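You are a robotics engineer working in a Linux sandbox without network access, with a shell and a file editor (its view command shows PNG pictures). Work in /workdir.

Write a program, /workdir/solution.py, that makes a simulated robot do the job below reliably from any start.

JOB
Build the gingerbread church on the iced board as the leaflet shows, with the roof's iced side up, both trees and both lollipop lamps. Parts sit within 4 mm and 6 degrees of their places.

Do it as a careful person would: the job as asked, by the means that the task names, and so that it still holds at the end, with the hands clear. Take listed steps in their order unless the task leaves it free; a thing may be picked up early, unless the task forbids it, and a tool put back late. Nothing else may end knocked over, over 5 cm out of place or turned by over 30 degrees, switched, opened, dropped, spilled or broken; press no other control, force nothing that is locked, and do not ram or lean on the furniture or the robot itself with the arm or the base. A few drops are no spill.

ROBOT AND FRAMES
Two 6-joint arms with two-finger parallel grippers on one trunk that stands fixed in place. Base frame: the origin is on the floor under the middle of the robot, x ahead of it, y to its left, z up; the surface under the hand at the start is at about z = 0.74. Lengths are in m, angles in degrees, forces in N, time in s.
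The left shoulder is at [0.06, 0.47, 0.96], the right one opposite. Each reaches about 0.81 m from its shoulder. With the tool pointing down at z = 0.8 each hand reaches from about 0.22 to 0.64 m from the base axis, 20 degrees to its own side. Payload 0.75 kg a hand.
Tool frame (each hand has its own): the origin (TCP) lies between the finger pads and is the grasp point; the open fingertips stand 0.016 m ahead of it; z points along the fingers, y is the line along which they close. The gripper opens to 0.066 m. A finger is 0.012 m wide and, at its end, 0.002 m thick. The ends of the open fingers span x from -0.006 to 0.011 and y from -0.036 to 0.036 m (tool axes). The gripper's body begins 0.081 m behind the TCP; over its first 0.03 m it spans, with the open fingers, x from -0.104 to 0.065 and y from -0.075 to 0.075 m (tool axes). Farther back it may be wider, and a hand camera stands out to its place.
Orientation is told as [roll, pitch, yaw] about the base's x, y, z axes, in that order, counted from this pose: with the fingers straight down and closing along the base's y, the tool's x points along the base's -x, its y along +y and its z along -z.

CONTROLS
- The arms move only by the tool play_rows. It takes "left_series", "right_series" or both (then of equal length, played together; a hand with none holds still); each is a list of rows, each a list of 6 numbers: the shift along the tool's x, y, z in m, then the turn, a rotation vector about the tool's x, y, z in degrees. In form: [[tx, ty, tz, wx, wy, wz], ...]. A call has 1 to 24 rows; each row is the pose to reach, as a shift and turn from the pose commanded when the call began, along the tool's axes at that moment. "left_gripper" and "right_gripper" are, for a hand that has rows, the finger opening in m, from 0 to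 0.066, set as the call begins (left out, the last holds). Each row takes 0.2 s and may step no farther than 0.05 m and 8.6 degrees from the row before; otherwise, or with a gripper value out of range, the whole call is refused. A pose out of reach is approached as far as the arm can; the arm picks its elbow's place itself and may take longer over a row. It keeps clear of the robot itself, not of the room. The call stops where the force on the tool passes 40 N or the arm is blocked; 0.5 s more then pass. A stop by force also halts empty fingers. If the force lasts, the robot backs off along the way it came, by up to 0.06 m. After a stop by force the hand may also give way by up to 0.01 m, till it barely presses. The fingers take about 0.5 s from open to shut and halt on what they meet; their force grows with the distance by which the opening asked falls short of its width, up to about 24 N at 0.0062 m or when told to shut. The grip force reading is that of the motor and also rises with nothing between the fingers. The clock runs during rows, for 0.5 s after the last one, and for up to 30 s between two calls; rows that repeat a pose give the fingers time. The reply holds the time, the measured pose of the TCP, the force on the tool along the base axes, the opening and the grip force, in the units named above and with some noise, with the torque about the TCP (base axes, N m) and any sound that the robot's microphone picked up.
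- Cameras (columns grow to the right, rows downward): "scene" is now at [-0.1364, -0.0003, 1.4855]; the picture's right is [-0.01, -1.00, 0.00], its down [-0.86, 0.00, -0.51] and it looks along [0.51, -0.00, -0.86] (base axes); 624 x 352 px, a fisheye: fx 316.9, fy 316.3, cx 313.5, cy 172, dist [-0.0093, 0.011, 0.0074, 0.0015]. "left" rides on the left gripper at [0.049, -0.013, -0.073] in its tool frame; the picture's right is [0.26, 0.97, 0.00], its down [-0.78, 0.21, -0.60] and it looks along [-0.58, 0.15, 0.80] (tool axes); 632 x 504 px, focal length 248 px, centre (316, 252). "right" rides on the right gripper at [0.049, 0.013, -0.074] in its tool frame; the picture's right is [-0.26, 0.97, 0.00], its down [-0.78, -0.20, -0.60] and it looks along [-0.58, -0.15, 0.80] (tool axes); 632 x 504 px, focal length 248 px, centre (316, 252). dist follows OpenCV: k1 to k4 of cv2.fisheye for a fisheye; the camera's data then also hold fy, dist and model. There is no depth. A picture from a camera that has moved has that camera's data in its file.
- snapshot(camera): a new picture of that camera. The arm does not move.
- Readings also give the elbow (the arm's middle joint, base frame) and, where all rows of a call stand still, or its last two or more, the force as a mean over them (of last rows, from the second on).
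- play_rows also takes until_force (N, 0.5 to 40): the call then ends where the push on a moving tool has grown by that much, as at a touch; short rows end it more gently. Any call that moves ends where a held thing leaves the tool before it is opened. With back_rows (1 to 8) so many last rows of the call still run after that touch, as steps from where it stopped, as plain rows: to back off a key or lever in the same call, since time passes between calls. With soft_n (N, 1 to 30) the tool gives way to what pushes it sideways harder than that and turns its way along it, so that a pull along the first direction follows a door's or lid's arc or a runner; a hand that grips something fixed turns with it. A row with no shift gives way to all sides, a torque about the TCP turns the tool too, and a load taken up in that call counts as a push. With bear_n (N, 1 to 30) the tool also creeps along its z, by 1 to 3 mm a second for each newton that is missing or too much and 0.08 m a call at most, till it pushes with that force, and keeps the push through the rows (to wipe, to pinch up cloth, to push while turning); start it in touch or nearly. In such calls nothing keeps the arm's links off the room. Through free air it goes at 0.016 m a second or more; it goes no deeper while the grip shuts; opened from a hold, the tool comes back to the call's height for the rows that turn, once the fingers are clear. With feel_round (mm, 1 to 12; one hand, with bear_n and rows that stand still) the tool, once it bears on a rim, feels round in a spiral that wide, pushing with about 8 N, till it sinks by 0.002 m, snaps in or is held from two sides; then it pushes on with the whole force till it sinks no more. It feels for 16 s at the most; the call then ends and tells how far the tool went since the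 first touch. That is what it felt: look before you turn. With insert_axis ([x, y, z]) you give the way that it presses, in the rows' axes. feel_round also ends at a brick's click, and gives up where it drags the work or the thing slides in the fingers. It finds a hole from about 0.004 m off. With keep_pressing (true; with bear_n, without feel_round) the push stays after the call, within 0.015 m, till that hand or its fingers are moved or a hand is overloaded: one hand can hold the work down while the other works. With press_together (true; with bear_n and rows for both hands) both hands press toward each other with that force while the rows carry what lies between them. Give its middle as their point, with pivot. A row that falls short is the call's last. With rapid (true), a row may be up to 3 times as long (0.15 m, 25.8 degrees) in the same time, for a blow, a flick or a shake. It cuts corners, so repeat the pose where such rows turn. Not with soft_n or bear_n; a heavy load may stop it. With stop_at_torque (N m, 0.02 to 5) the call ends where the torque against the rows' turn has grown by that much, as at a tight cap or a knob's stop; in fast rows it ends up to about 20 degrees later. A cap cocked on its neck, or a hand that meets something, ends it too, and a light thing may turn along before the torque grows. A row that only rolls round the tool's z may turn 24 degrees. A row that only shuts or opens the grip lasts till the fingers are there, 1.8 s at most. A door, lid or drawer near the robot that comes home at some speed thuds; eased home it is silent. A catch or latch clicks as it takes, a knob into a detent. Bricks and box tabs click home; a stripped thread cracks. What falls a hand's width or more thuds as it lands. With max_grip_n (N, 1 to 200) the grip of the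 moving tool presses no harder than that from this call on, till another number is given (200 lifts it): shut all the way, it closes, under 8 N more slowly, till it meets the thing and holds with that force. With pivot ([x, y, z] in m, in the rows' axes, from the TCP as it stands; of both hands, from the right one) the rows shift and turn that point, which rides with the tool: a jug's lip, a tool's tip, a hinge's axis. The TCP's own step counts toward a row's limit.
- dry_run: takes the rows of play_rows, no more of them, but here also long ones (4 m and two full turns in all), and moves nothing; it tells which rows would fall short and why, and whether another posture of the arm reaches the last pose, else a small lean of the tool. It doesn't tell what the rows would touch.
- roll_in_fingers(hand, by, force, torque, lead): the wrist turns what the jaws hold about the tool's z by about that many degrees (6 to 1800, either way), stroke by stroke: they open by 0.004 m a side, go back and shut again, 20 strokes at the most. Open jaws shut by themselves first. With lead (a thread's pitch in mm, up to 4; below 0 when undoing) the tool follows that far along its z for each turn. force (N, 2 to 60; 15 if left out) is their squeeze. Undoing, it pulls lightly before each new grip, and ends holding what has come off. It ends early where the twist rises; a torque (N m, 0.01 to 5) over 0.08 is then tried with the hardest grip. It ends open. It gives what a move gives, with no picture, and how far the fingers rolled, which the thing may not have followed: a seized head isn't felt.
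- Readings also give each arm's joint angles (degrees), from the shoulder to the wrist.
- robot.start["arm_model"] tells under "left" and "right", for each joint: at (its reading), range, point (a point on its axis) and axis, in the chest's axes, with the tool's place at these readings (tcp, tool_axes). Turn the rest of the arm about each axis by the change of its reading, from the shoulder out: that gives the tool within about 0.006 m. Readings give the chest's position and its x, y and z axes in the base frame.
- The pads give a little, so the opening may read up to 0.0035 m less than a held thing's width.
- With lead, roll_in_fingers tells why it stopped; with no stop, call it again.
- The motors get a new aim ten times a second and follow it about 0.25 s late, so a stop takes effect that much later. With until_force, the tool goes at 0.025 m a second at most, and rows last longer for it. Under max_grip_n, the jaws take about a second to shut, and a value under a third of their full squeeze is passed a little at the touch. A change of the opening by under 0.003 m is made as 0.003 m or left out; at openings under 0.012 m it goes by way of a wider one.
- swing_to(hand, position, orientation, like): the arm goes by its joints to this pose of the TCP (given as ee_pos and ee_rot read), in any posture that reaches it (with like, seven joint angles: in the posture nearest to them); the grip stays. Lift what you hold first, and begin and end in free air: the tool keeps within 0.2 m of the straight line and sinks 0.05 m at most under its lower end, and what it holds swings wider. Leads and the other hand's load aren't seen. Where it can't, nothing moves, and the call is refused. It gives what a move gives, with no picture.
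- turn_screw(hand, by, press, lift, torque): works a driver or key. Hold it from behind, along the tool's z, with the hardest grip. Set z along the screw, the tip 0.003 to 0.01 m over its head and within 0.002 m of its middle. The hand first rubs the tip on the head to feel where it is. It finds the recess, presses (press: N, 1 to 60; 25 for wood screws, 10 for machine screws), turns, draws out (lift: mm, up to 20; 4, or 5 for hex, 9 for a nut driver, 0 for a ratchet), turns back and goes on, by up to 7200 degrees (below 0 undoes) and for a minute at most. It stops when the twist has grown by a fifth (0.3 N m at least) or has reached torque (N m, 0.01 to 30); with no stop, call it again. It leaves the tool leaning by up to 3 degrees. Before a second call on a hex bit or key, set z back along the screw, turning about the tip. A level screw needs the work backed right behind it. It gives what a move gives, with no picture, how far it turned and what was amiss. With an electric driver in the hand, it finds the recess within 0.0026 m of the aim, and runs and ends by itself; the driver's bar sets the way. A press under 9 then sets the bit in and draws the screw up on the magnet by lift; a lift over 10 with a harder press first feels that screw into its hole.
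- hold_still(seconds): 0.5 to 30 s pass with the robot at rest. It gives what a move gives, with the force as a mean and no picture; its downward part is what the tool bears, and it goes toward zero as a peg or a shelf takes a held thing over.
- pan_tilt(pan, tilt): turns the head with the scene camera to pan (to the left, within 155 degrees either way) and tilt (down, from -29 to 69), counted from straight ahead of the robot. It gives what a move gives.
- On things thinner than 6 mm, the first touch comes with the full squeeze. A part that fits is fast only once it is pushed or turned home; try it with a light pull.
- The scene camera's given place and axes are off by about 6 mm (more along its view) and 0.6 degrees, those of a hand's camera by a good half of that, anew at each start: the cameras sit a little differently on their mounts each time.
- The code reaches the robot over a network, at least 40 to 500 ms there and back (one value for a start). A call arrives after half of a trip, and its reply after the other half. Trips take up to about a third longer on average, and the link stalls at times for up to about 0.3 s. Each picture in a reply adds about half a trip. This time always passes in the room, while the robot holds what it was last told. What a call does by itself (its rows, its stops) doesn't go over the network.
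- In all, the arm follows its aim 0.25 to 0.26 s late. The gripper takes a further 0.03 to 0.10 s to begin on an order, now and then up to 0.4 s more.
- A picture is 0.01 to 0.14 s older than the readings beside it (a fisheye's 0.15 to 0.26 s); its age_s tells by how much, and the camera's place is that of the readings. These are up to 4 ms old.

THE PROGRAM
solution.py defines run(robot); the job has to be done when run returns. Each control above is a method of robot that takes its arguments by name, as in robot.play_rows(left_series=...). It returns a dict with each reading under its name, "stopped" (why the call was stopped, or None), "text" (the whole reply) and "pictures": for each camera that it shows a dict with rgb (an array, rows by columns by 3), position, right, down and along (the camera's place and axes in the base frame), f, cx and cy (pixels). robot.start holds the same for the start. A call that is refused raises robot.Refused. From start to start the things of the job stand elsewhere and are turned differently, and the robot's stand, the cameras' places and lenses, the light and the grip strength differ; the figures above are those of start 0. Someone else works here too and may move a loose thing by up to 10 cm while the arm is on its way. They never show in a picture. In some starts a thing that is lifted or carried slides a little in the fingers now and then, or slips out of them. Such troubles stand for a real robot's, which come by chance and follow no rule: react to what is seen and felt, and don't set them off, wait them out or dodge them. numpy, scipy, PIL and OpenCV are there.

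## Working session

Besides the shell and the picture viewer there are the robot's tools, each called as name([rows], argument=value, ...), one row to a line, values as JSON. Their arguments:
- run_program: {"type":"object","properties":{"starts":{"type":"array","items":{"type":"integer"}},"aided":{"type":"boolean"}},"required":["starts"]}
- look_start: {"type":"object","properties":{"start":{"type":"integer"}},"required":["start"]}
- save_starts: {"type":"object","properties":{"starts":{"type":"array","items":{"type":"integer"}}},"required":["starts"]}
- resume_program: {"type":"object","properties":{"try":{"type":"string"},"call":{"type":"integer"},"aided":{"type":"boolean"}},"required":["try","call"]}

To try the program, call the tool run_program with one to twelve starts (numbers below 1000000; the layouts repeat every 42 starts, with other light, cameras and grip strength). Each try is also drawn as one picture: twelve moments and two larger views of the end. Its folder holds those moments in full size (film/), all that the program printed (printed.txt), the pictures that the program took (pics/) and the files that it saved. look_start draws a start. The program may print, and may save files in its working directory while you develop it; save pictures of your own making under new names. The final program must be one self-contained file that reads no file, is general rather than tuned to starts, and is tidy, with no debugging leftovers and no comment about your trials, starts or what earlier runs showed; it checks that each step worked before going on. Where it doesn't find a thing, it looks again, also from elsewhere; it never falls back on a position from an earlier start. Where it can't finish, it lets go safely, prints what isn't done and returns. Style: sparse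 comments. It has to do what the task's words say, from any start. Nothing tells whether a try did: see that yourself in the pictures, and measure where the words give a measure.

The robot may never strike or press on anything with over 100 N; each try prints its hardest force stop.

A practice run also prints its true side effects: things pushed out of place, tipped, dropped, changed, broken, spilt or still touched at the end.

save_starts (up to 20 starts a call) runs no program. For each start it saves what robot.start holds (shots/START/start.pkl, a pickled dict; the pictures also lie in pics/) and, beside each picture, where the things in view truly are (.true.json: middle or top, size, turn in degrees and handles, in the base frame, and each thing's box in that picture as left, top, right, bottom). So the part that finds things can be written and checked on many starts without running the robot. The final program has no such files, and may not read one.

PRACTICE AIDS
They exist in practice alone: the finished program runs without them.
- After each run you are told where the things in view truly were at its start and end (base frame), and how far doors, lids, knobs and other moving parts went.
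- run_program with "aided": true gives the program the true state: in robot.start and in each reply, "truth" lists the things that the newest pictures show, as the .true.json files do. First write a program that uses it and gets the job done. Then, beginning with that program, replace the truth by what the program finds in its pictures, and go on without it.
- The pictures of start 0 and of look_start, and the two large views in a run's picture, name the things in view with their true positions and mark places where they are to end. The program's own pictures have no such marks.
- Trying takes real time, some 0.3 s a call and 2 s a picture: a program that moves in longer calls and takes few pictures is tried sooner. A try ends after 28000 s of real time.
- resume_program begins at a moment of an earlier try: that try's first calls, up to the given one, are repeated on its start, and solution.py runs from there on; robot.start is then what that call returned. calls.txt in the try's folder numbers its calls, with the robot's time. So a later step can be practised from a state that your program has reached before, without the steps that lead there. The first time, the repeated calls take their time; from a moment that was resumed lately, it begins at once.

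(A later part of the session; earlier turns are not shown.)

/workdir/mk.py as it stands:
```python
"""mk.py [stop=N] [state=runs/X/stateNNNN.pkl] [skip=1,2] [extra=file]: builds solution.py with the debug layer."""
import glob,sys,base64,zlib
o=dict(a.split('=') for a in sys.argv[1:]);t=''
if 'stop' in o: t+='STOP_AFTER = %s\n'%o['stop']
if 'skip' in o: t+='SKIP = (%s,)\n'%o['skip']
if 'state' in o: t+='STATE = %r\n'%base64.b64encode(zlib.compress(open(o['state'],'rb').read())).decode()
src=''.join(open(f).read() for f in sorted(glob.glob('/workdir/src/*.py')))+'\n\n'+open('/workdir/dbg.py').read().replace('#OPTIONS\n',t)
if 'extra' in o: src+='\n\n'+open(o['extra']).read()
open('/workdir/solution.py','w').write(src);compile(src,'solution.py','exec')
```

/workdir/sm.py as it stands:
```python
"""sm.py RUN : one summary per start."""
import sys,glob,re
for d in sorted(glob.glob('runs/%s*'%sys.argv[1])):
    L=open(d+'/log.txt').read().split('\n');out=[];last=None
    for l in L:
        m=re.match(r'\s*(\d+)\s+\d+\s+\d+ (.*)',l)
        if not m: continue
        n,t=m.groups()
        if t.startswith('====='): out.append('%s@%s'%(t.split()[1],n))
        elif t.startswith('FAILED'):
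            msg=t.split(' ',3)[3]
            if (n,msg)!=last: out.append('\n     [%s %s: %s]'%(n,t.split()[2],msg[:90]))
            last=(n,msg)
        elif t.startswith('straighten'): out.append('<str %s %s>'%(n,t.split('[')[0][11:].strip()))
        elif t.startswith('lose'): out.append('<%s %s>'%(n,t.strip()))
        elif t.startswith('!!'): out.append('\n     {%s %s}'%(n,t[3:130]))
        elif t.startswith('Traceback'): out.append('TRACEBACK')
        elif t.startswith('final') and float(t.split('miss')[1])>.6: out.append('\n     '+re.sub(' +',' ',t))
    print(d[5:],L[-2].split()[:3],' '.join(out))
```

```bash
cd /workdir && grep -v " look \| line \| sink \|uncert\| grip " runs/067_start181/log.txt | cut -c1-4,16-190 | head -50; python3 mk.py
```

```text
 240 hunt gable [424. -82. 782.] 0.66 [-0.02 -0.57  0.82] [ -5.9 -15.2  16.2] tilt 35 yaw 179.0 (4.4s)
 243 confirm gable True true-est [-5.2 -3.5  6.2] tilt 35 yaw 179.0 (6.8s)
 243 search gable (50.0s)
 244 checkpoint 244
 244 ===== 1 gable
 247 lose nave wall 
 254 hunt nave wall [471. 496. 745.] 0.83 [-0.01  1.    0.01] [-1.  -2.6 -1.8] tilt 90 yaw 0.0 
 256 confirm nave wall True true-est [-0.5 -3.8 -2.2] tilt 90 yaw 0.0 
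 256 search nave wall (6.3s)
 256 put_aside True (16.7s)
 259 confirm gable True true-est [-6.7 -2.6  2. ] tilt 35 yaw 179.0 (4.0s)
 259 plan r [-3. -0. 99.] dir [ 0.  0. -1.] release [  0.0   0.0   0.0 mm  -0.0   0.0   0.0 deg] cost 0.2 
 266 take gable [ -0.8   0.0   0.3 mm   0.0  -0.2  -0.0 deg] (7.0s)
 267 plan r [-4. -0. 99.] dir [-0.  0. -1.] release [  0.0   0.0   0.0 mm   0.0  -0.0   0.0 deg] cost 0.0 
 272 measure_held gable in hand [ -2.5   0.5  98.6 mm -179.7   0.3  -0.5 deg] true-est [-7.2 -1.3  1. ] tilt 1 yaw -1.0 (5.2s)
 278 peck gable 8 through (4.9s)
 285 placed 1 gable [ -0.3  -1.0  -0.4 mm   0.3  -0.2  -0.1 deg] true-est [-7.1 -2.6  0.8] tilt 0 yaw -1.0
 288 checkpoint 288
 288 ===== 2 nave wall
 288 plan l [15.  0. 61.] dir [ 0.5  -0.   -0.87] release [  0.0   0.0   0.0 mm   0.0  -0.0   0.0 deg] cost 8.6 
 295 take nave wall [  2.2   0.0  -0.6 mm   0.0   0.3  -0.0 deg] (6.9s)
 296 plan l [16.  0. 63.] dir [ 0.5  -0.   -0.86] release [  0.0   0.0   0.0 mm  -0.0   0.0   0.0 deg] cost 5.6 
 303 measure_held nave wall in hand [ 16.8  -0.1  61.3 mm -173.6  -0.3 -46.3 deg] true-est [-5.6 -3.1 -0.1] tilt 1 yaw -92.0 (9.2s)
 312 peck nave wall 76 through (7.7s)
 324 peck nave wall 41 through (11.5s)
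 327 peck nave wall 0 through 
 334 placed 2 nave wall [  0.6   0.3   0.1 mm   0.1  -0.2  -0.3 deg] true-est [-5.9 -3.3  0.3] tilt 0 yaw -92.0
 337 checkpoint 337
 337 ===== 3 nave wall
 339 confirm nave wall True true-est [-1.1 -2.8 -3.9] tilt 90 yaw 0.0 
 339 plan l [ 64. -14.  28.] dir [0. 1. 0.] > r [-2.  0. 53.] dir [-0.26 -0.   -0.97] release [  0.0   0.0   0.0 mm  -0.0   0.0   0.0 deg] cost 15.5 
 345 take nave wall [  0.0   0.0  -0.8 mm   0.0  -0.1  -0.0 deg] (6.5s)
 346 plan l [ 64. -15.  28.] dir [0. 1. 0.] > r [-2.  0. 53.] dir [-0.26 -0.   -0.97] release [  0.0   0.0   0.0 mm  -0.0   0.0   0.0 deg] cost 12.5 
 350 measure_held nave wall in hand [ 64.4 -13.1  28.5 mm -69.4  70.4  69.7 deg] true-est [-7.6 -0.3  1.4] tilt 41 yaw 145.0 
 357 take nave wall [  1.9   0.0   3.3 mm  -0.0   0.0  -0.0 deg] (10.1s)
 362 plan r [-5.  0. 50.] dir [-0.26 -0.   -0.97] release [  0.0   0.0   0.0 mm  -0.0   0.0   0.0 deg] cost 0.0 
 367 measure_held nave wall in hand [ -6.1  -0.1  51.0 mm  -0.2 -165.7  -1.8 deg] true-est [-6.4 -1.5 -0. ] tilt 0 yaw -91.0 (4.8s)
 379 peck nave wall 76 through (12.0s)
 393 peck nave wall 41 through (14.1s)
 396 peck nave wall 0 through 
 403 placed 3 nave wall [  1.1  -0.6  -0.2 mm  -0.3  -0.1   0.4 deg] true-est [-6.5 -1.5  0.6] tilt 0 yaw -91.0
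 406 checkpoint 406
 406 end [array([ 1.98, -0.42, -0.04, -4.23,  0.13,  1.1 ]), array([ 0.52,  0.18, -0.31, -0.59, -2.35,  0.57])]
```

run_program(starts=[245,250,223,231,221,228,216,218,238,246,251,213], aided=true)

```text
start 245: the program ran to its end; ended at 3141 s after 1141 calls; force stops 0; side effects: none; picture: runs/068_start245/film.png
truly, at the start (base frame, m): iced cake board middle [0.408, 0.141, 0.751], turned -90.0 degrees; gingerbread gable middle [0.46, 0.53, 0.804], turned 0.0 degrees; nave wall middle [0.46, 0.396, 0.781], turned 0.0 degrees; roof panel middle [0.29, 0.53, 0.785], turned 0.0 degrees; tower wall middle [0.482, -0.058, 0.81], turned 0.0 degrees; tower wall middle [0.481, -0.192, 0.81], turned 0.0 degrees; cookie tree half middle [0.367, -0.057, 0.779], turned 0.0 degrees; cookie tree half middle [0.366, -0.191, 0.785], turned 0.0 degrees; lollipop middle [0.25, 0.33, 0.782], turned -90.0 degrees; gingerbread gable middle [0.46, 0.464, 0.804], turned 0.0 degrees; nave wall middle [0.46, 0.33, 0.781], turned 0.0 degrees; roof panel middle [0.29, 0.464, 0.785], turned 0.0 degrees; tower wall middle [0.481, -0.124, 0.81], turned 0.0 degrees; tower wall middle [0.48, -0.258, 0.81], turned 0.0 degrees; cookie tree half middle [0.366, -0.123, 0.779], turned 0.0 degrees; cookie tree half middle [0.365, -0.257, 0.785], turned 0.0 degrees
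truly, at the end (base frame, m): iced cake board middle [0.354, 0.141, 0.751], turned -89.0 degrees; nave wall middle [0.346, 0.096, 0.783], turned -89.0 degrees; roof panel middle [0.356, 0.096, 0.836], turned -89.0 degrees; tower wall middle [0.383, 0.196, 0.812], turned 0.0 degrees; tower wall middle [0.403, 0.216, 0.812], turned 91.0 degrees; cookie tree half middle [0.286, 0.121, 0.781], turned 90.0 degrees; cookie tree half middle [0.287, 0.122, 0.787], turned 0.0 degrees; lollipop middle [0.285, 0.251, 0.784], turned -32.0 degrees; gingerbread gable middle [0.385, 0.151, 0.806], turned 1.0 degrees; roof panel middle [0.415, 0.098, 0.836], turned 91.0 degrees; tower wall middle [0.383, 0.236, 0.812], turned -180.0 degrees; tower wall middle [0.363, 0.216, 0.812], turned 91.0 degrees; cookie tree half middle [0.287, 0.042, 0.781], turned 91.0 degrees; cookie tree half middle [0.287, 0.042, 0.787], turned -179.0 degrees; lollipop middle [0.287, 0.193, 0.784], turned 65.0 degrees; peppermint stick middle [0.385, 0.095, 0.868], turned 91.0 degrees
calls 1141 real 2871 s cpu 458

start 250: the program ran to its end; ended at 2911 s after 1099 calls; force stops 0; side effects: none; picture: runs/068_start250/film.png
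truly, at the start (base frame, m): iced cake board middle [0.455, 0.08, 0.751], turned -90.0 degrees; gingerbread gable middle [0.51, 0.48, 0.804], turned 0.0 degrees; nave wall middle [0.51, 0.346, 0.781], turned 0.0 degrees; roof panel middle [0.34, 0.48, 0.785], turned 0.0 degrees; tower wall middle [0.532, -0.11, 0.81], turned 0.0 degrees; tower wall middle [0.531, -0.244, 0.81], turned 0.0 degrees; cookie tree half middle [0.417, -0.109, 0.779], turned 0.0 degrees; cookie tree half middle [0.416, -0.243, 0.785], turned 0.0 degrees; lollipop middle [0.3, 0.28, 0.782], turned -90.0 degrees; gingerbread gable middle [0.51, 0.414, 0.804], turned 0.0 degrees; nave wall middle [0.51, 0.28, 0.781], turned 0.0 degrees; roof panel middle [0.34, 0.414, 0.785], turned 0.0 degrees; tower wall middle [0.531, -0.176, 0.81], turned 0.0 degrees; tower wall middle [0.53, -0.31, 0.81], turned 0.0 degrees; cookie tree half middle [0.416, -0.175, 0.779], turned 0.0 degrees; cookie tree half middle [0.415, -0.309, 0.785], turned 0.0 degrees
truly, at the end (base frame, m): iced cake board middle [0.349, 0.082, 0.751], turned -91.0 degrees; nave wall middle [0.339, 0.037, 0.783], turned -90.0 degrees; roof panel middle [0.349, 0.038, 0.836], turned -90.0 degrees; tower wall middle [0.381, 0.136, 0.812], turned 179.0 degrees; tower wall middle [0.4, 0.157, 0.812], turned 90.0 degrees; cookie tree half middle [0.281, 0.063, 0.781], turned -90.0 degrees; cookie tree half middle [0.281, 0.063, 0.787], turned -180.0 degrees; lollipop middle [0.283, 0.192, 0.784], turned -85.0 degrees; tower wall middle [0.38, 0.175, 0.812], turned 179.0 degrees; tower wall middle [0.361, 0.157, 0.812], turned -90.0 degrees; cookie tree half middle [0.281, -0.015, 0.781], turned -91.0 degrees; cookie tree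 half middle [0.28, -0.015, 0.787], turned -1.0 degrees; lollipop middle [0.281, 0.135, 0.784], turned 120.0 degrees; peppermint stick middle [0.378, 0.035, 0.868], turned -90.0 degrees; tower cap middle [0.382, 0.156, 0.878], turned -90.0 degrees; waffle cone middle [0.381, 0.157, 0.921], turned -84.0 degrees
calls 1099 real 2776 s cpu 451

start 223: the program ran to its end; ended at 3245 s after 1207 calls; force stops 0; side effects: none; picture: runs/068_start223/film.png
truly, at the start (base frame, m): iced cake board middle [0.462, 0.029, 0.751], turned -91.0 degrees; gingerbread gable middle [0.56, 0.43, 0.804], turned 0.0 degrees; nave wall middle [0.56, 0.296, 0.781], turned 0.0 degrees; roof panel middle [0.39, 0.43, 0.785], turned 0.0 degrees; tower wall middle [0.591, -0.174, 0.81], turned 4.0 degrees; tower wall middle [0.599, -0.308, 0.81], turned 4.0 degrees; cookie tree half middle [0.476, -0.182, 0.779], turned 4.0 degrees; cookie tree half middle [0.485, -0.316, 0.785], turned 4.0 degrees; lollipop middle [0.338, 0.212, 0.757], turned -77.0 degrees; gingerbread gable middle [0.56, 0.364, 0.804], turned 0.0 degrees; nave wall middle [0.56, 0.23, 0.781], turned 0.0 degrees; roof panel middle [0.39, 0.364, 0.785], turned 0.0 degrees; tower wall middle [0.595, -0.24, 0.81], turned 4.0 degrees; tower wall middle [0.604, -0.374, 0.81], turned 4.0 degrees; cookie tree half middle [0.48, -0.248, 0.779], turned 4.0 degrees; cookie tree half middle [0.489, -0.381, 0.785], turned 4.0 degrees
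truly, at the end (base frame, m): iced cake board middle [0.381, 0.031, 0.751], turned -92.0 degrees; gingerbread gable middle [0.407, -0.069, 0.806], turned 178.0 degrees; nave wall middle [0.369, -0.013, 0.783], turned -92.0 degrees; roof panel middle [0.379, -0.013, 0.836], turned -92.0 degrees; tower wall middle [0.413, 0.084, 0.812], turned 177.0 degrees; tower wall middle [0.434, 0.102, 0.812], turned 88.0 degrees; cookie tree half middle [0.313, 0.012, 0.781], turned 88.0 degrees; lollipop middle [0.315, 0.087, 0.784], turned 29.0 degrees; nave wall middle [0.449, -0.015, 0.783], turned -92.0 degrees; tower wall middle [0.414, 0.124, 0.812], turned 177.0 degrees; tower wall middle [0.395, 0.105, 0.812], turned 88.0 degrees; cookie tree half middle [0.31, -0.065, 0.781], turned 88.0 degrees; cookie tree half middle [0.309, -0.065, 0.787], turned -2.0 degrees; lollipop middle [0.317, 0.144, 0.784], turned -52.0 degrees; peppermint stick middle [0.409, -0.014, 0.868], turned 88.0 degrees; tower cap middle [0.414, 0.105, 0.878], turned -2.0 degrees
calls 1207 real 2931 s cpu 482

start 231: the program ran to its end; ended at 2740 s after 1087 calls; force stops 0; side effects: none; picture: runs/068_start231/film.png
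truly, at the start (base frame, m): iced cake board middle [0.405, 0.13, 0.751], turned -90.0 degrees; gingerbread gable middle [0.46, 0.53, 0.804], turned 0.0 degrees; nave wall middle [0.46, 0.396, 0.781], turned 0.0 degrees; roof panel middle [0.29, 0.53, 0.785], turned 0.0 degrees; tower wall middle [0.497, -0.061, 0.81], turned 1.0 degrees; tower wall middle [0.5, -0.195, 0.81], turned 1.0 degrees; cookie tree half middle [0.382, -0.063, 0.779], turned 1.0 degrees; cookie tree half middle [0.385, -0.197, 0.785], turned 1.0 degrees; lollipop middle [0.328, 0.305, 0.751], turned -155.0 degrees; gingerbread gable middle [0.46, 0.464, 0.804], turned 0.0 degrees; nave wall middle [0.46, 0.33, 0.781], turned 0.0 degrees; roof panel middle [0.29, 0.464, 0.785], turned 0.0 degrees; tower wall middle [0.498, -0.127, 0.81], turned 1.0 degrees; tower wall middle [0.502, -0.261, 0.81], turned 1.0 degrees; cookie tree half middle [0.384, -0.129, 0.779], turned 1.0 degrees; cookie tree half middle [0.387, -0.263, 0.785], turned 1.0 degrees
truly, at the end (base frame, m): iced cake board middle [0.347, 0.13, 0.751], turned -90.0 degrees; nave wall middle [0.337, 0.085, 0.783], turned -90.0 degrees; roof panel middle [0.347, 0.086, 0.836], turned -90.0 degrees; tower wall middle [0.378, 0.184, 0.812], turned -180.0 degrees; tower wall middle [0.398, 0.204, 0.812], turned 90.0 degrees; cookie tree half middle [0.279, 0.111, 0.781], turned -91.0 degrees; cookie tree half middle [0.278, 0.111, 0.787], turned 179.0 degrees; lollipop middle [0.28, 0.24, 0.784], turned 120.0 degrees; gingerbread gable middle [0.376, 0.14, 0.806], turned 0.0 degrees; roof panel middle [0.406, 0.084, 0.836], turned 90.0 degrees; tower wall middle [0.378, 0.224, 0.812], turned 180.0 degrees; tower wall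 middle [0.359, 0.204, 0.812], turned 90.0 degrees; cookie tree half middle [0.278, 0.032, 0.781], turned -90.0 degrees; cookie tree half middle [0.278, 0.031, 0.787], turned -179.0 degrees; lollipop middle [0.279, 0.182, 0.784], turned -162.0 degrees; peppermint stick middle [0.377, 0.086, 0.868], turned 90.0 degrees
calls 1087 real 2722 s cpu 440

start 221: the program ran to its end; ended at 2212 s after 923 calls; force stops 0; side effects: none; picture: runs/068_start221/film.png
truly, at the start (base frame, m): iced cake board middle [0.517, -0.059, 0.751], turned -90.0 degrees; gingerbread gable middle [0.56, 0.33, 0.804], turned 0.0 degrees; nave wall middle [0.56, 0.196, 0.781], turned 0.0 degrees; roof panel middle [0.39, 0.33, 0.785], turned 0.0 degrees; tower wall middle [0.595, -0.27, 0.81], turned 0.0 degrees; tower wall middle [0.595, -0.404, 0.81], turned 0.0 degrees; cookie tree half middle [0.48, -0.27, 0.779], turned 0.0 degrees; cookie tree half middle [0.48, -0.404, 0.785], turned 0.0 degrees; lollipop middle [0.382, 0.228, 0.757], turned -55.0 degrees; gingerbread gable middle [0.56, 0.264, 0.804], turned 0.0 degrees; nave wall middle [0.56, 0.13, 0.781], turned 0.0 degrees; roof panel middle [0.39, 0.264, 0.785], turned 0.0 degrees; tower wall middle [0.595, -0.336, 0.81], turned 0.0 degrees; tower wall middle [0.595, -0.47, 0.81], turned 0.0 degrees; cookie tree half middle [0.48, -0.336, 0.779], turned 0.0 degrees; cookie tree half middle [0.48, -0.47, 0.785], turned 0.0 degrees
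truly, at the end (base frame, m): iced cake board middle [0.394, -0.055, 0.751], turned -87.0 degrees; gingerbread gable middle [0.429, -0.154, 0.806], turned -177.0 degrees; nave wall middle [0.387, -0.102, 0.783], turned -87.0 degrees; roof panel middle [0.397, -0.102, 0.836], turned -87.0 degrees; cookie tree half middle [0.328, -0.079, 0.781], turned -87.0 degrees; cookie tree half middle [0.328, -0.079, 0.787], turned 3.0 degrees; lollipop middle [0.324, -0.007, 0.784], turned 7.0 degrees; nave wall middle [0.465, -0.098, 0.783], turned -87.0 degrees; roof panel middle [0.455, -0.095, 0.836], turned 93.0 degrees; tower wall middle [0.419, 0.042, 0.812], turned 2.0 degrees; tower wall middle [0.399, 0.021, 0.812], turned 93.0 degrees; cookie tree half middle [0.332, -0.156, 0.781], turned -87.0 degrees; cookie tree half middle [0.332, -0.156, 0.787], turned 4.0 degrees; lollipop middle [0.32, 0.052, 0.784], turned 4.0 degrees; peppermint stick middle [0.426, -0.099, 0.868], turned 93.0 degrees; tower cap middle [0.421, 0.022, 0.878], turned -88.0 degrees
calls 923 real 2046 s cpu 307

start 228: the program ran to its end; ended at 3189 s after 1107 calls; force stops 0; side effects: none; picture: runs/068_start228/film.png
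truly, at the start (base frame, m): iced cake board middle [0.386, 0.13, 0.751], turned -177.0 degrees; gingerbread gable middle [0.46, 0.53, 0.804], turned 0.0 degrees; nave wall middle [0.46, 0.396, 0.781], turned 0.0 degrees; roof panel middle [0.29, 0.53, 0.785], turned 0.0 degrees; tower wall middle [0.492, -0.072, 0.81], turned 2.0 degrees; tower wall middle [0.496, -0.205, 0.81], turned 2.0 degrees; cookie tree half middle [0.377, -0.075, 0.779], turned 2.0 degrees; cookie tree half middle [0.381, -0.209, 0.785], turned 2.0 degrees; lollipop middle [0.275, 0.492, 0.757], turned -114.0 degrees; gingerbread gable middle [0.46, 0.464, 0.804], turned 0.0 degrees; nave wall middle [0.46, 0.33, 0.781], turned 0.0 degrees; roof panel middle [0.29, 0.464, 0.785], turned 0.0 degrees; tower wall middle [0.494, -0.138, 0.81], turned 2.0 degrees; tower wall middle [0.498, -0.271, 0.81], turned 2.0 degrees; cookie tree half middle [0.379, -0.141, 0.779], turned 2.0 degrees; cookie tree half middle [0.383, -0.275, 0.785], turned 2.0 degrees
truly, at the end (base frame, m): iced cake board middle [0.353, 0.129, 0.751], turned -177.0 degrees; gingerbread gable middle [0.254, 0.094, 0.806], turned -86.0 degrees; nave wall middle [0.307, 0.137, 0.783], turned -176.0 degrees; roof panel middle [0.308, 0.127, 0.836], turned -176.0 degrees; tower wall middle [0.409, 0.102, 0.812], turned 94.0 degrees; tower wall middle [0.43, 0.082, 0.812], turned -177.0 degrees; cookie tree half middle [0.328, 0.196, 0.781], turned 3.0 degrees; cookie tree half middle [0.328, 0.195, 0.787], turned 93.0 degrees; lollipop middle [0.458, 0.202, 0.784], turned -12.0 degrees; gingerbread gable middle [0.364, 0.101, 0.806], turned -86.0 degrees; roof panel middle [0.311, 0.067, 0.836], turned 4.0 degrees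; tower wall middle [0.449, 0.105, 0.812], turned 95.0 degrees; tower wall middle [0.427, 0.124, 0.812], turned -177.0 degrees; cookie tree half middle [0.25, 0.191, 0.781], turned 2.0 degrees; cookie tree half middle [0.249, 0.191, 0.787], turned -87.0 degrees; lollipop middle [0.402, 0.201, 0.784], turned -112.0 degrees
calls 1107 real 2776 s cpu 411

start 216: the program ran to its end; ended at 2383 s after 952 calls; force stops 0; side effects: none; picture: runs/068_start216/film.png
truly, at the start (base frame, m): iced cake board middle [0.502, 0.041, 0.751], turned -89.0 degrees; gingerbread gable middle [0.56, 0.43, 0.804], turned 0.0 degrees; nave wall middle [0.56, 0.296, 0.781], turned 0.0 degrees; roof panel middle [0.39, 0.43, 0.785], turned 0.0 degrees; tower wall middle [0.571, -0.163, 0.81], turned 1.0 degrees; tower wall middle [0.574, -0.297, 0.81], turned 1.0 degrees; cookie tree half middle [0.456, -0.165, 0.779], turned 1.0 degrees; cookie tree half middle [0.459, -0.299, 0.785], turned 1.0 degrees; lollipop middle [0.316, 0.172, 0.746], turned 38.0 degrees; gingerbread gable middle [0.56, 0.364, 0.804], turned 0.0 degrees; nave wall middle [0.56, 0.23, 0.781], turned 0.0 degrees; roof panel middle [0.39, 0.364, 0.785], turned 0.0 degrees; tower wall middle [0.573, -0.229, 0.81], turned 1.0 degrees; tower wall middle [0.575, -0.363, 0.81], turned 1.0 degrees; cookie tree half middle [0.458, -0.231, 0.779], turned 1.0 degrees; cookie tree half middle [0.46, -0.365, 0.785], turned 1.0 degrees
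truly, at the end (base frame, m): iced cake board middle [0.4, 0.044, 0.751], turned -88.0 degrees; gingerbread gable middle [0.434, -0.055, 0.806], turned -178.0 degrees; nave wall middle [0.392, -0.002, 0.783], turned -88.0 degrees; roof panel middle [0.403, 0.0, 0.836], turned -88.0 degrees; tower wall middle [0.428, 0.099, 0.812], turned -178.0 degrees; tower wall middle [0.449, 0.12, 0.812], turned 90.0 degrees; cookie tree half middle [0.333, 0.022, 0.781], turned 92.0 degrees; lollipop middle [0.329, 0.151, 0.784], turned -74.0 degrees; nave wall middle [0.472, 0.001, 0.783], turned -88.0 degrees; tower wall middle [0.428, 0.14, 0.812], turned -179.0 degrees; tower wall middle [0.408, 0.118, 0.812], turned 91.0 degrees; cookie tree half middle [0.336, -0.056, 0.781], turned -88.0 degrees; cookie tree half middle [0.337, -0.055, 0.787], turned 2.0 degrees; peppermint stick middle [0.432, -0.002, 0.868], turned 92.0 degrees; tower cap middle [0.429, 0.12, 0.878], turned 92.0 degrees; waffle cone middle [0.43, 0.121, 0.921], turned -128.0 degrees
calls 952 real 2083 s cpu 297

start 218: the program ran to its end; ended at 2683 s after 1061 calls; force stops 0; side effects: none; picture: runs/068_start218/film.png
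truly, at the start (base frame, m): iced cake board middle [0.497, 0.036, 0.751], turned -92.0 degrees; gingerbread gable middle [0.56, 0.43, 0.804], turned 0.0 degrees; nave wall middle [0.56, 0.296, 0.781], turned 0.0 degrees; roof panel middle [0.39, 0.43, 0.785], turned 0.0 degrees; tower wall middle [0.59, -0.169, 0.81], turned -2.0 degrees; tower wall middle [0.586, -0.303, 0.81], turned -2.0 degrees; cookie tree half middle [0.475, -0.166, 0.779], turned -2.0 degrees; cookie tree half middle [0.471, -0.3, 0.785], turned -2.0 degrees; lollipop middle [0.345, 0.264, 0.757], turned 82.0 degrees; gingerbread gable middle [0.56, 0.364, 0.804], turned 0.0 degrees; nave wall middle [0.56, 0.23, 0.781], turned 0.0 degrees; roof panel middle [0.39, 0.364, 0.785], turned 0.0 degrees; tower wall middle [0.588, -0.235, 0.81], turned -2.0 degrees; tower wall middle [0.584, -0.369, 0.81], turned -2.0 degrees; cookie tree half middle [0.473, -0.232, 0.779], turned -2.0 degrees; cookie tree half middle [0.469, -0.365, 0.785], turned -2.0 degrees
truly, at the end (base frame, m): iced cake board middle [0.376, 0.038, 0.751], turned -91.0 degrees; gingerbread gable middle [0.404, -0.061, 0.806], turned -1.0 degrees; nave wall middle [0.364, -0.007, 0.783], turned -91.0 degrees; roof panel middle [0.375, -0.005, 0.836], turned -91.0 degrees; tower wall middle [0.407, 0.092, 0.812], turned 180.0 degrees; tower wall middle [0.429, 0.112, 0.812], turned 89.0 degrees; cookie tree half middle [0.308, 0.019, 0.781], turned 89.0 degrees; cookie tree half middle [0.309, 0.019, 0.787], turned 179.0 degrees; nave wall middle [0.444, -0.008, 0.783], turned -91.0 degrees; roof panel middle [0.434, -0.007, 0.836], turned 89.0 degrees; tower wall middle [0.408, 0.132, 0.812], turned -2.0 degrees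; tower wall middle [0.388, 0.113, 0.812], turned 88.0 degrees; cookie tree half middle [0.307, -0.059, 0.781], turned 89.0 degrees; cookie tree half middle [0.306, -0.059, 0.787], turned 0.0 degrees; lollipop middle [0.308, 0.092, 0.784], turned 179.0 degrees; peppermint stick middle [0.405, -0.008, 0.868], turned 89.0 degrees
calls 1061 real 2594 s cpu 428

start 238: the program ran to its end; ended at 2747 s after 1020 calls; force stops 0; side effects: church lamp broken; picture: runs/068_start238/film.png
truly, at the start (base frame, m): iced cake board middle [0.489, 0.032, 0.751], turned -88.0 degrees; gingerbread gable middle [0.51, 0.43, 0.804], turned 0.0 degrees; nave wall middle [0.51, 0.296, 0.781], turned 0.0 degrees; roof panel middle [0.34, 0.43, 0.785], turned 0.0 degrees; tower wall middle [0.534, -0.166, 0.81], turned 2.0 degrees; tower wall middle [0.54, -0.299, 0.81], turned 2.0 degrees; cookie tree half middle [0.419, -0.17, 0.779], turned 2.0 degrees; cookie tree half middle [0.425, -0.304, 0.785], turned 2.0 degrees; lollipop middle [0.298, 0.191, 0.751], turned 145.0 degrees; gingerbread gable middle [0.51, 0.364, 0.804], turned 0.0 degrees; nave wall middle [0.51, 0.23, 0.781], turned 0.0 degrees; roof panel middle [0.34, 0.364, 0.785], turned 0.0 degrees; tower wall middle [0.537, -0.232, 0.81], turned 2.0 degrees; tower wall middle [0.543, -0.365, 0.81], turned 2.0 degrees; cookie tree half middle [0.422, -0.236, 0.779], turned 2.0 degrees; cookie tree half middle [0.428, -0.37, 0.785], turned 2.0 degrees
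truly, at the end (base frame, m): iced cake board middle [0.371, 0.044, 0.751], turned -80.0 degrees; gingerbread gable middle [0.417, -0.049, 0.806], turned 10.0 degrees; nave wall middle [0.369, -0.001, 0.783], turned -80.0 degrees; roof panel middle [0.379, -0.001, 0.836], turned -80.0 degrees; tower wall middle [0.391, 0.103, 0.812], turned 12.0 degrees; tower wall middle [0.408, 0.128, 0.812], turned 99.0 degrees; cookie tree half middle [0.307, 0.013, 0.781], turned 100.0 degrees; cookie tree half middle [0.307, 0.013, 0.787], turned -170.0 degrees; lollipop middle [0.285, 0.141, 0.784], turned -21.0 degrees; gingerbread gable middle [0.399, 0.059, 0.806], turned 10.0 degrees; nave wall middle [0.448, 0.012, 0.783], turned -80.0 degrees; tower wall middle [0.385, 0.143, 0.812], turned -171.0 degrees; tower wall middle [0.368, 0.12, 0.812], turned -81.0 degrees; cookie tree half middle [0.321, -0.065, 0.781], turned -80.0 degrees; cookie tree half middle [0.322, -0.065, 0.787], turned 10.0 degrees; lollipop middle [0.296, 0.083, 0.784], turned 84.0 degrees
calls 1020 real 2519 s cpu 381

start 246: the program ran to its end; ended at 2785 s after 1073 calls; force stops 0; side effects: none; picture: runs/068_start246/film.png
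truly, at the start (base frame, m): iced cake board middle [0.394, 0.243, 0.751], turned -90.0 degrees; gingerbread gable middle [0.46, 0.63, 0.804], turned 0.0 degrees; nave wall middle [0.46, 0.496, 0.781], turned 0.0 degrees; roof panel middle [0.29, 0.63, 0.785], turned 0.0 degrees; tower wall middle [0.495, 0.03, 0.81], turned 0.0 degrees; tower wall middle [0.495, -0.104, 0.81], turned 0.0 degrees; cookie tree half middle [0.38, 0.03, 0.779], turned 0.0 degrees; cookie tree half middle [0.38, -0.104, 0.785], turned 0.0 degrees; lollipop middle [0.25, 0.43, 0.782], turned -90.0 degrees; gingerbread gable middle [0.46, 0.564, 0.804], turned 0.0 degrees; nave wall middle [0.46, 0.43, 0.781], turned 0.0 degrees; roof panel middle [0.29, 0.564, 0.785], turned 0.0 degrees; tower wall middle [0.495, -0.036, 0.81], turned 0.0 degrees; tower wall middle [0.495, -0.17, 0.81], turned 0.0 degrees; cookie tree half middle [0.38, -0.036, 0.779], turned 0.0 degrees; cookie tree half middle [0.38, -0.17, 0.785], turned 0.0 degrees
truly, at the end (base frame, m): iced cake board middle [0.357, 0.243, 0.751], turned -91.0 degrees; gingerbread gable middle [0.385, 0.142, 0.806], turned -1.0 degrees; nave wall middle [0.346, 0.198, 0.783], turned -91.0 degrees; roof panel middle [0.356, 0.197, 0.836], turned -91.0 degrees; tower wall middle [0.387, 0.297, 0.812], turned 179.0 degrees; tower wall middle [0.408, 0.317, 0.812], turned -91.0 degrees; cookie tree half middle [0.289, 0.223, 0.781], turned 89.0 degrees; cookie tree half middle [0.288, 0.224, 0.787], turned -1.0 degrees; lollipop middle [0.289, 0.296, 0.784], turned 137.0 degrees; gingerbread gable middle [0.386, 0.253, 0.806], turned -1.0 degrees; roof panel middle [0.415, 0.196, 0.836], turned 89.0 degrees; tower wall middle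 [0.388, 0.337, 0.812], turned -1.0 degrees; tower wall middle [0.366, 0.318, 0.812], turned -92.0 degrees; cookie tree half middle [0.287, 0.146, 0.781], turned 88.0 degrees; cookie tree half middle [0.287, 0.147, 0.787], turned 178.0 degrees; lollipop middle [0.291, 0.353, 0.784], turned -47.0 degrees
calls 1073 real 2615 s cpu 387

start 251: the program ran to its end; ended at 2815 s after 1091 calls; force stops 0; side effects: none; picture: runs/068_start251/film.png
truly, at the start (base frame, m): iced cake board middle [0.505, 0.08, 0.751], turned -90.0 degrees; gingerbread gable middle [0.56, 0.48, 0.804], turned 0.0 degrees; nave wall middle [0.56, 0.346, 0.781], turned 0.0 degrees; roof panel middle [0.39, 0.48, 0.785], turned 0.0 degrees; tower wall middle [0.591, -0.11, 0.81], turned 3.0 degrees; tower wall middle [0.599, -0.244, 0.81], turned 3.0 degrees; cookie tree half middle [0.477, -0.116, 0.779], turned 3.0 degrees; cookie tree half middle [0.484, -0.25, 0.785], turned 3.0 degrees; lollipop middle [0.436, 0.259, 0.751], turned 3.0 degrees; gingerbread gable middle [0.56, 0.414, 0.804], turned 0.0 degrees; nave wall middle [0.56, 0.28, 0.781], turned 0.0 degrees; roof panel middle [0.39, 0.414, 0.785], turned 0.0 degrees; tower wall middle [0.595, -0.176, 0.81], turned 3.0 degrees; tower wall middle [0.602, -0.31, 0.81], turned 3.0 degrees; cookie tree half middle [0.48, -0.182, 0.779], turned 3.0 degrees; cookie tree half middle [0.487, -0.316, 0.785], turned 3.0 degrees
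truly, at the end (base frame, m): iced cake board middle [0.394, 0.08, 0.751], turned -90.0 degrees; gingerbread gable middle [0.422, -0.02, 0.806], turned -1.0 degrees; nave wall middle [0.383, 0.035, 0.783], turned -91.0 degrees; roof panel middle [0.394, 0.035, 0.836], turned -91.0 degrees; tower wall middle [0.424, 0.134, 0.812], turned -180.0 degrees; tower wall middle [0.444, 0.153, 0.812], turned -89.0 degrees; cookie tree half middle [0.326, 0.06, 0.781], turned 89.0 degrees; cookie tree half middle [0.326, 0.06, 0.787], turned 0.0 degrees; gingerbread gable middle [0.424, 0.09, 0.806], turned -1.0 degrees; nave wall middle [0.463, 0.034, 0.783], turned -91.0 degrees; tower wall middle [0.424, 0.174, 0.812], turned 179.0 degrees; tower wall middle [0.405, 0.154, 0.812], turned 90.0 degrees; cookie tree half middle [0.325, -0.017, 0.781], turned 90.0 degrees; peppermint stick middle [0.423, 0.029, 0.868], turned 89.0 degrees; tower cap middle [0.424, 0.154, 0.878], turned -1.0 degrees; waffle cone middle [0.425, 0.155, 0.921], turned -25.0 degrees
calls 1091 real 2655 s cpu 396

start 213: the program ran to its end; ended at 2968 s after 1103 calls; force stops 0; side effects: none; picture: runs/068_start213/film.png
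truly, at the start (base frame, m): iced cake board middle [0.405, 0.03, 0.751], turned -90.0 degrees; gingerbread gable middle [0.46, 0.43, 0.804], turned 0.0 degrees; nave wall middle [0.46, 0.296, 0.781], turned 0.0 degrees; roof panel middle [0.29, 0.43, 0.785], turned 0.0 degrees; tower wall middle [0.506, -0.162, 0.81], turned 5.0 degrees; tower wall middle [0.517, -0.296, 0.81], turned 5.0 degrees; cookie tree half middle [0.391, -0.172, 0.779], turned 5.0 degrees; cookie tree half middle [0.402, -0.306, 0.785], turned 5.0 degrees; lollipop middle [0.267, 0.218, 0.757], turned -19.0 degrees; gingerbread gable middle [0.46, 0.364, 0.804], turned 0.0 degrees; nave wall middle [0.46, 0.23, 0.781], turned 0.0 degrees; roof panel middle [0.29, 0.364, 0.785], turned 0.0 degrees; tower wall middle [0.511, -0.228, 0.81], turned 5.0 degrees; tower wall middle [0.523, -0.362, 0.81], turned 5.0 degrees; cookie tree half middle [0.397, -0.238, 0.779], turned 5.0 degrees; cookie tree half middle [0.408, -0.371, 0.785], turned 5.0 degrees
truly, at the end (base frame, m): iced cake board middle [0.36, 0.031, 0.751], turned -90.0 degrees; gingerbread gable middle [0.39, -0.068, 0.806], turned -180.0 degrees; nave wall middle [0.35, -0.013, 0.783], turned -90.0 degrees; roof panel middle [0.36, -0.013, 0.836], turned -90.0 degrees; tower wall middle [0.39, 0.086, 0.812], turned 1.0 degrees; tower wall middle [0.411, 0.107, 0.812], turned 90.0 degrees; cookie tree half middle [0.292, 0.012, 0.781], turned 90.0 degrees; lollipop middle [0.291, 0.141, 0.784], turned 16.0 degrees; nave wall middle [0.429, -0.013, 0.783], turned -90.0 degrees; roof panel middle [0.419, -0.012, 0.836], turned 90.0 degrees; tower wall middle [0.39, 0.127, 0.812], turned -179.0 degrees; tower wall middle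 [0.37, 0.106, 0.812], turned 90.0 degrees; cookie tree half middle [0.293, -0.067, 0.781], turned -90.0 degrees; cookie tree half middle [0.293, -0.067, 0.787], turned 1.0 degrees; lollipop middle [0.292, 0.082, 0.784], turned 147.0 degrees; peppermint stick middle [0.389, -0.013, 0.868], turned 90.0 degrees
calls 1103 real 2826 s cpu 475
```

```bash
cd /workdir; python3 sm.py 068 | cut -c1-260; python3 te.py 068 | cut -c1-230
```

```text
068_start213 ['1103', '2967', '2826'] 0@46 1@76 2@106 3@152 4@207 5@244 6@291 7@356 8@419 9@448 10@478 11@551 12@577 13@611 14@648 15@685 16@731 17@777 18@819 <834 lose lollipop> <str 928 lollipop> <str 963 lollipop> 19@967 <980 lose lollipop> <str 1063 lollip
068_start216 ['952', '2382', '2083'] <50 lose lollipop> 0@72 1@108 2@159 3@209 4@256 5@307 6@361 7@417 8@471 9@499 10@545 11@594 12@622 13@658 14@696 15@731 16@768 17@814 18@858 19@898
068_start218 ['1061', '2682', '2594'] 0@47 1@79 <132 lose gable> 1@139 2@196 3@242 4@293 5@348 6@410 7@464 8@521 9@553 10@587 <str 623 cap> 11@624 <str 685 cap> 12@688 13@730 14@766 15@802 16@837 17@877 18@922 <938 lose lollipop> 19@1004 
     final 1 gable [ -0.1 1.5 0.3 mm -1.0 -0.0 0.1 deg] miss 0.63
068_start221 ['923', '2212', '2046'] 0@46 1@77 2@126 3@191 4@261 5@295 6@327 7@382 8@423 9@455 10@507 11@537 12@567 13@600 14@645 15@681 16@716 17@760 18@805 19@850 <863 lose lollipop> 
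     final 9 roof panel [ 2.7 1.3 0.4 mm -0.1 -0.0 0.2 deg] miss 0.77
068_start223 ['1207', '3244', '2931'] 0@46 1@78 2@125 3@168 4@217 5@267 6@312 7@371 8@430 9@459 10@489 11@520 12@551 13@590 <str 677 candy cane> <str 710 candy cane> <str 742 candy cane> 14@745 15@782 16@819 17@864 18@909 <925 lose lollipop> <str 1019 lollipop
068_start228 ['1107', '3187', '2776'] 0@66 1@97 2@130 3@178 4@226 5@258 6@291 7@351 8@420 9@454 10@489 11@527 12@559 13@598 14@650 15@683 16@784 17@859 18@930 <944 lose lollipop> <str 1026 lollipop> 19@1028 <1041 lose lollipop>
068_start231 ['1087', '2740', '2722'] 
     [61 close_on: the fingers missed the lollipop] 
     [77 close_on: the fingers missed the lollipop] <96 lose lollipop> 0@109 1@137 2@168 3@216 4@261 5@310 6@359 7@419 8@477 9@511 10@541 11@576 12@617 13@655 14@706 15@738 16@773 17@832 18@877 <891 lose lollipop> <str 988 lollipop> <str 1023 lollipop> 19@1026
     final 7 upper tower wall [ 1.4 3.2 -0.5 mm 0.3 0.1 0.7 deg] miss 0.82
068_start238 ['1020', '2746', '2519'] <59 lose lollipop> 0@83 1@112 2@179 3@229 4@279 5@315 6@365 7@417 8@469 9@501 10@540 11@574 12@604 13@636 14@675 15@723 16@760 17@808 18@851 <865 lose lollipop> 19@921 <str 999 lollipop> <str 1011 lollipop>
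068_start245 ['1141', '3140', '2871'] 0@46 1@77 2@110 3@154 4@200 5@234 6@285 7@348 8@408 9@448 10@488 11@525 12@554 13@591 14@641 15@674 16@707 17@765 18@811 <825 lose lollipop> <str 919 lollipop> <str 952 lollipop> <str 985 lollipop> <str 1020 lollipop> <str
068_start246 ['1073', '2784', '2615'] 0@47 1@76 2@107 3@155 4@210 5@246 6@280 7@339 8@394 9@429 10@459 11@491 12@539 13@577 14@613 15@652 16@691 17@792 18@851 <str 940 lollipop> <str 977 lollipop> 19@981 <str 1059 candy cane>
068_start250 ['1099', '2910', '2776'] 0@52 1@83 2@131 3@188 4@240 <302 lose lower tower wall> 4@313 5@382 6@435 7@495 8@551 9@581 10@611 11@657 12@686 13@723 14@759 15@798 16@836 17@881 18@922 <935 lose lollipop> 19@1005 <str 1087 lollipop>
068_start251 ['1091', '2814', '2655'] <59 lose lollipop> 0@72 1@103 2@130 3@187 4@231 5@280 6@331 7@441 8@499 9@538 10@577 11@625 <str 685 candy cane> 12@688 13@733 14@790 15@831 16@868 17@914 18@960 <973 lose lollipop> 19@1037
068_start213 upper walls true [0.  0.9] est [-0.1  2. ] | cap true [] est [-1.7  0.1] spire [-1.7  0.8] cross [-1.3  0.1] | worst tower wall [-0.4  1.4] | lamps [0, 0] []
      stick [array([-0.5, -1. ])] est u -0.3 v -0.2 | panels [array([-1.4, -0.6]), array([-0.6, -0.4])] est u -1.2 -1.1
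068_start216 upper walls true [1. 1.] est [0.3 0.8] | cap true [array([0. , 1.5])] est [-0.   1.4] spire [-0.9  2.2] cross [-1.1  1.5] | worst cone [-1.   2.5] | lamps [0, 2] [('cone', array([-1. ,  2.5]), 0)]
      stick [array([2. , 0.2])] est u 1.9 v 0.3 | panels [array([-0.9,  0.7]), array([-1. ,  0.8])] est u -1.4 -0.9
068_start218 upper walls true [0.3 1.4] est [0.1 1.3] | cap true [] est [-1.  -0.4] spire [-1.7 -1.1] cross [-1.4 -1.1] | worst tower wall [0.5 1.9] | lamps [0, 2] []
      stick [array([ 0.8, -0.3])] est u 0.4 v -0.5 | panels [array([-0.6, -0.9]), array([-1.8, -0.8])] est u -1.2 -2.2
068_start221 upper walls true [-0.8 -1.1] est [-0.2 -1.1] | cap true [array([-0.6,  0.9])] est [0.3 1.3] spire [-0.3  0.5] cross [0.5 0.9] | worst panel [-2.  -0.9] | lamps [0, 0] [('cone', array([-0.7, -0.1]), 0), ('cross', array
      stick [array([ 0.5, -0.5])] est u 0.9 v -0.1 | panels [array([-2. , -0.9]), array([1.9, 0. ])] est u -1.5 2.7
068_start223 upper walls true [1.6 1.3] est [1.1 1.8] | cap true [array([0.1, 0.8])] est [-0.2  0.4] spire [0.6 1.3] cross [1.3 1.1] | worst tower wall [2.5 0.9] | lamps [4, 2] []
      stick [array([-0.8, -0.5])] est u -0.8 v -0.9 | panels [array([-0.8, -0.9])] est u -1.3 -0.7
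068_start228 upper walls true [0.6 0.7] est [0.8 0.3] | cap true [] est [-0.5 -0.5] spire [-0.  -0.5] cross [-0.1 -0.1] | worst lollipop [-1.7 -0.7] | lamps [2, 3] []
      stick [] est u 0.8 v -0.8 | panels [array([0.1, 0.1]), array([-0.5, -0.8])] est u 0.5 -0.4
068_start231 upper walls true [0.9 1.5] est [1.3 2.2] | cap true [] est [-0.5 -0.2] spire [ 0.3 -0.5] cross [0.7 0. ] | worst tower wall [1. 2.] | lamps [0, 0] []
      stick [array([-1.1,  0.5])] est u -0.9 v -0.4 | panels [array([ 0.8, -0.1]), array([-1. ,  0.1])] est u 0.7 -0.0
068_start238 upper walls true [-0.8  0.7] est [-0.8  0.9] | cap true [] est [-1.5 -1.3] spire [-0.7 -0.9] cross [-0.2 -0.8] | worst stick [3.  0.2] | lamps [0, 0] []
      stick [array([3. , 0.2])] est u 2.2 v -0.0 | panels [array([ 0.7, -0.2])] est u -0.5 0.2
068_start245 upper walls true [ 0.5 -0.3] est [0.2 0.5] | cap true [] est [ 0.6 -0.4] spire [0.7 0.3] cross [ 0.7 -0.4] | worst tree half [-1.6  0.5] | lamps [0, 3] []
      stick [array([1.5, 0.2])] est u 1.1 v 0.4 | panels [array([-1.1,  0.6]), array([0.2, 0.8])] est u -1.3 0.1
068_start246 upper walls true [-0. -1.] est [-0.5  0.1] | cap true [] est [0.7 2. ] spire [1.3 1.1] cross [0.9 0.5] | worst tower wall [-0.2 -2. ] | lamps [0, 0] []
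      stick [] est u 0.1 v -0.0 | panels [array([ 1. , -0.6]), array([ 1. , -0.4])] est u 0.8 0.5
068_start250 upper walls true [-0.6  0.3] est [-0.5  0.5] | cap true [array([0.4, 1.8])] est [0.  1.6] spire [-0.2  1.3] cross [0.5 1.7] | worst cap [0.4 1.8] | lamps [0, 0] [('cone', array([-0.6,  0.8]), 0)]
      stick [array([ 1.5, -0.5])] est u 1.6 v -0.2 | panels [array([-1.1,  0. ])] est u 0.1 -0.8
068_start251 upper walls true [1.3 0.1] est [1.  0.9] | cap true [array([ 0.9, -0.4])] est [ 0.3 -0.1] spire [-0.1  1.3] cross [0.7 1.4] | worst stick [ 5.9 -0.5] | lamps [0, 0] [('cone', array([-0.2,  0.6]), 0)]
      stick [array([ 5.9, -0.5])] est u -1.4 v 0.2 | panels [array([0.1, 0. ])] est u 1.2 -0.5
```

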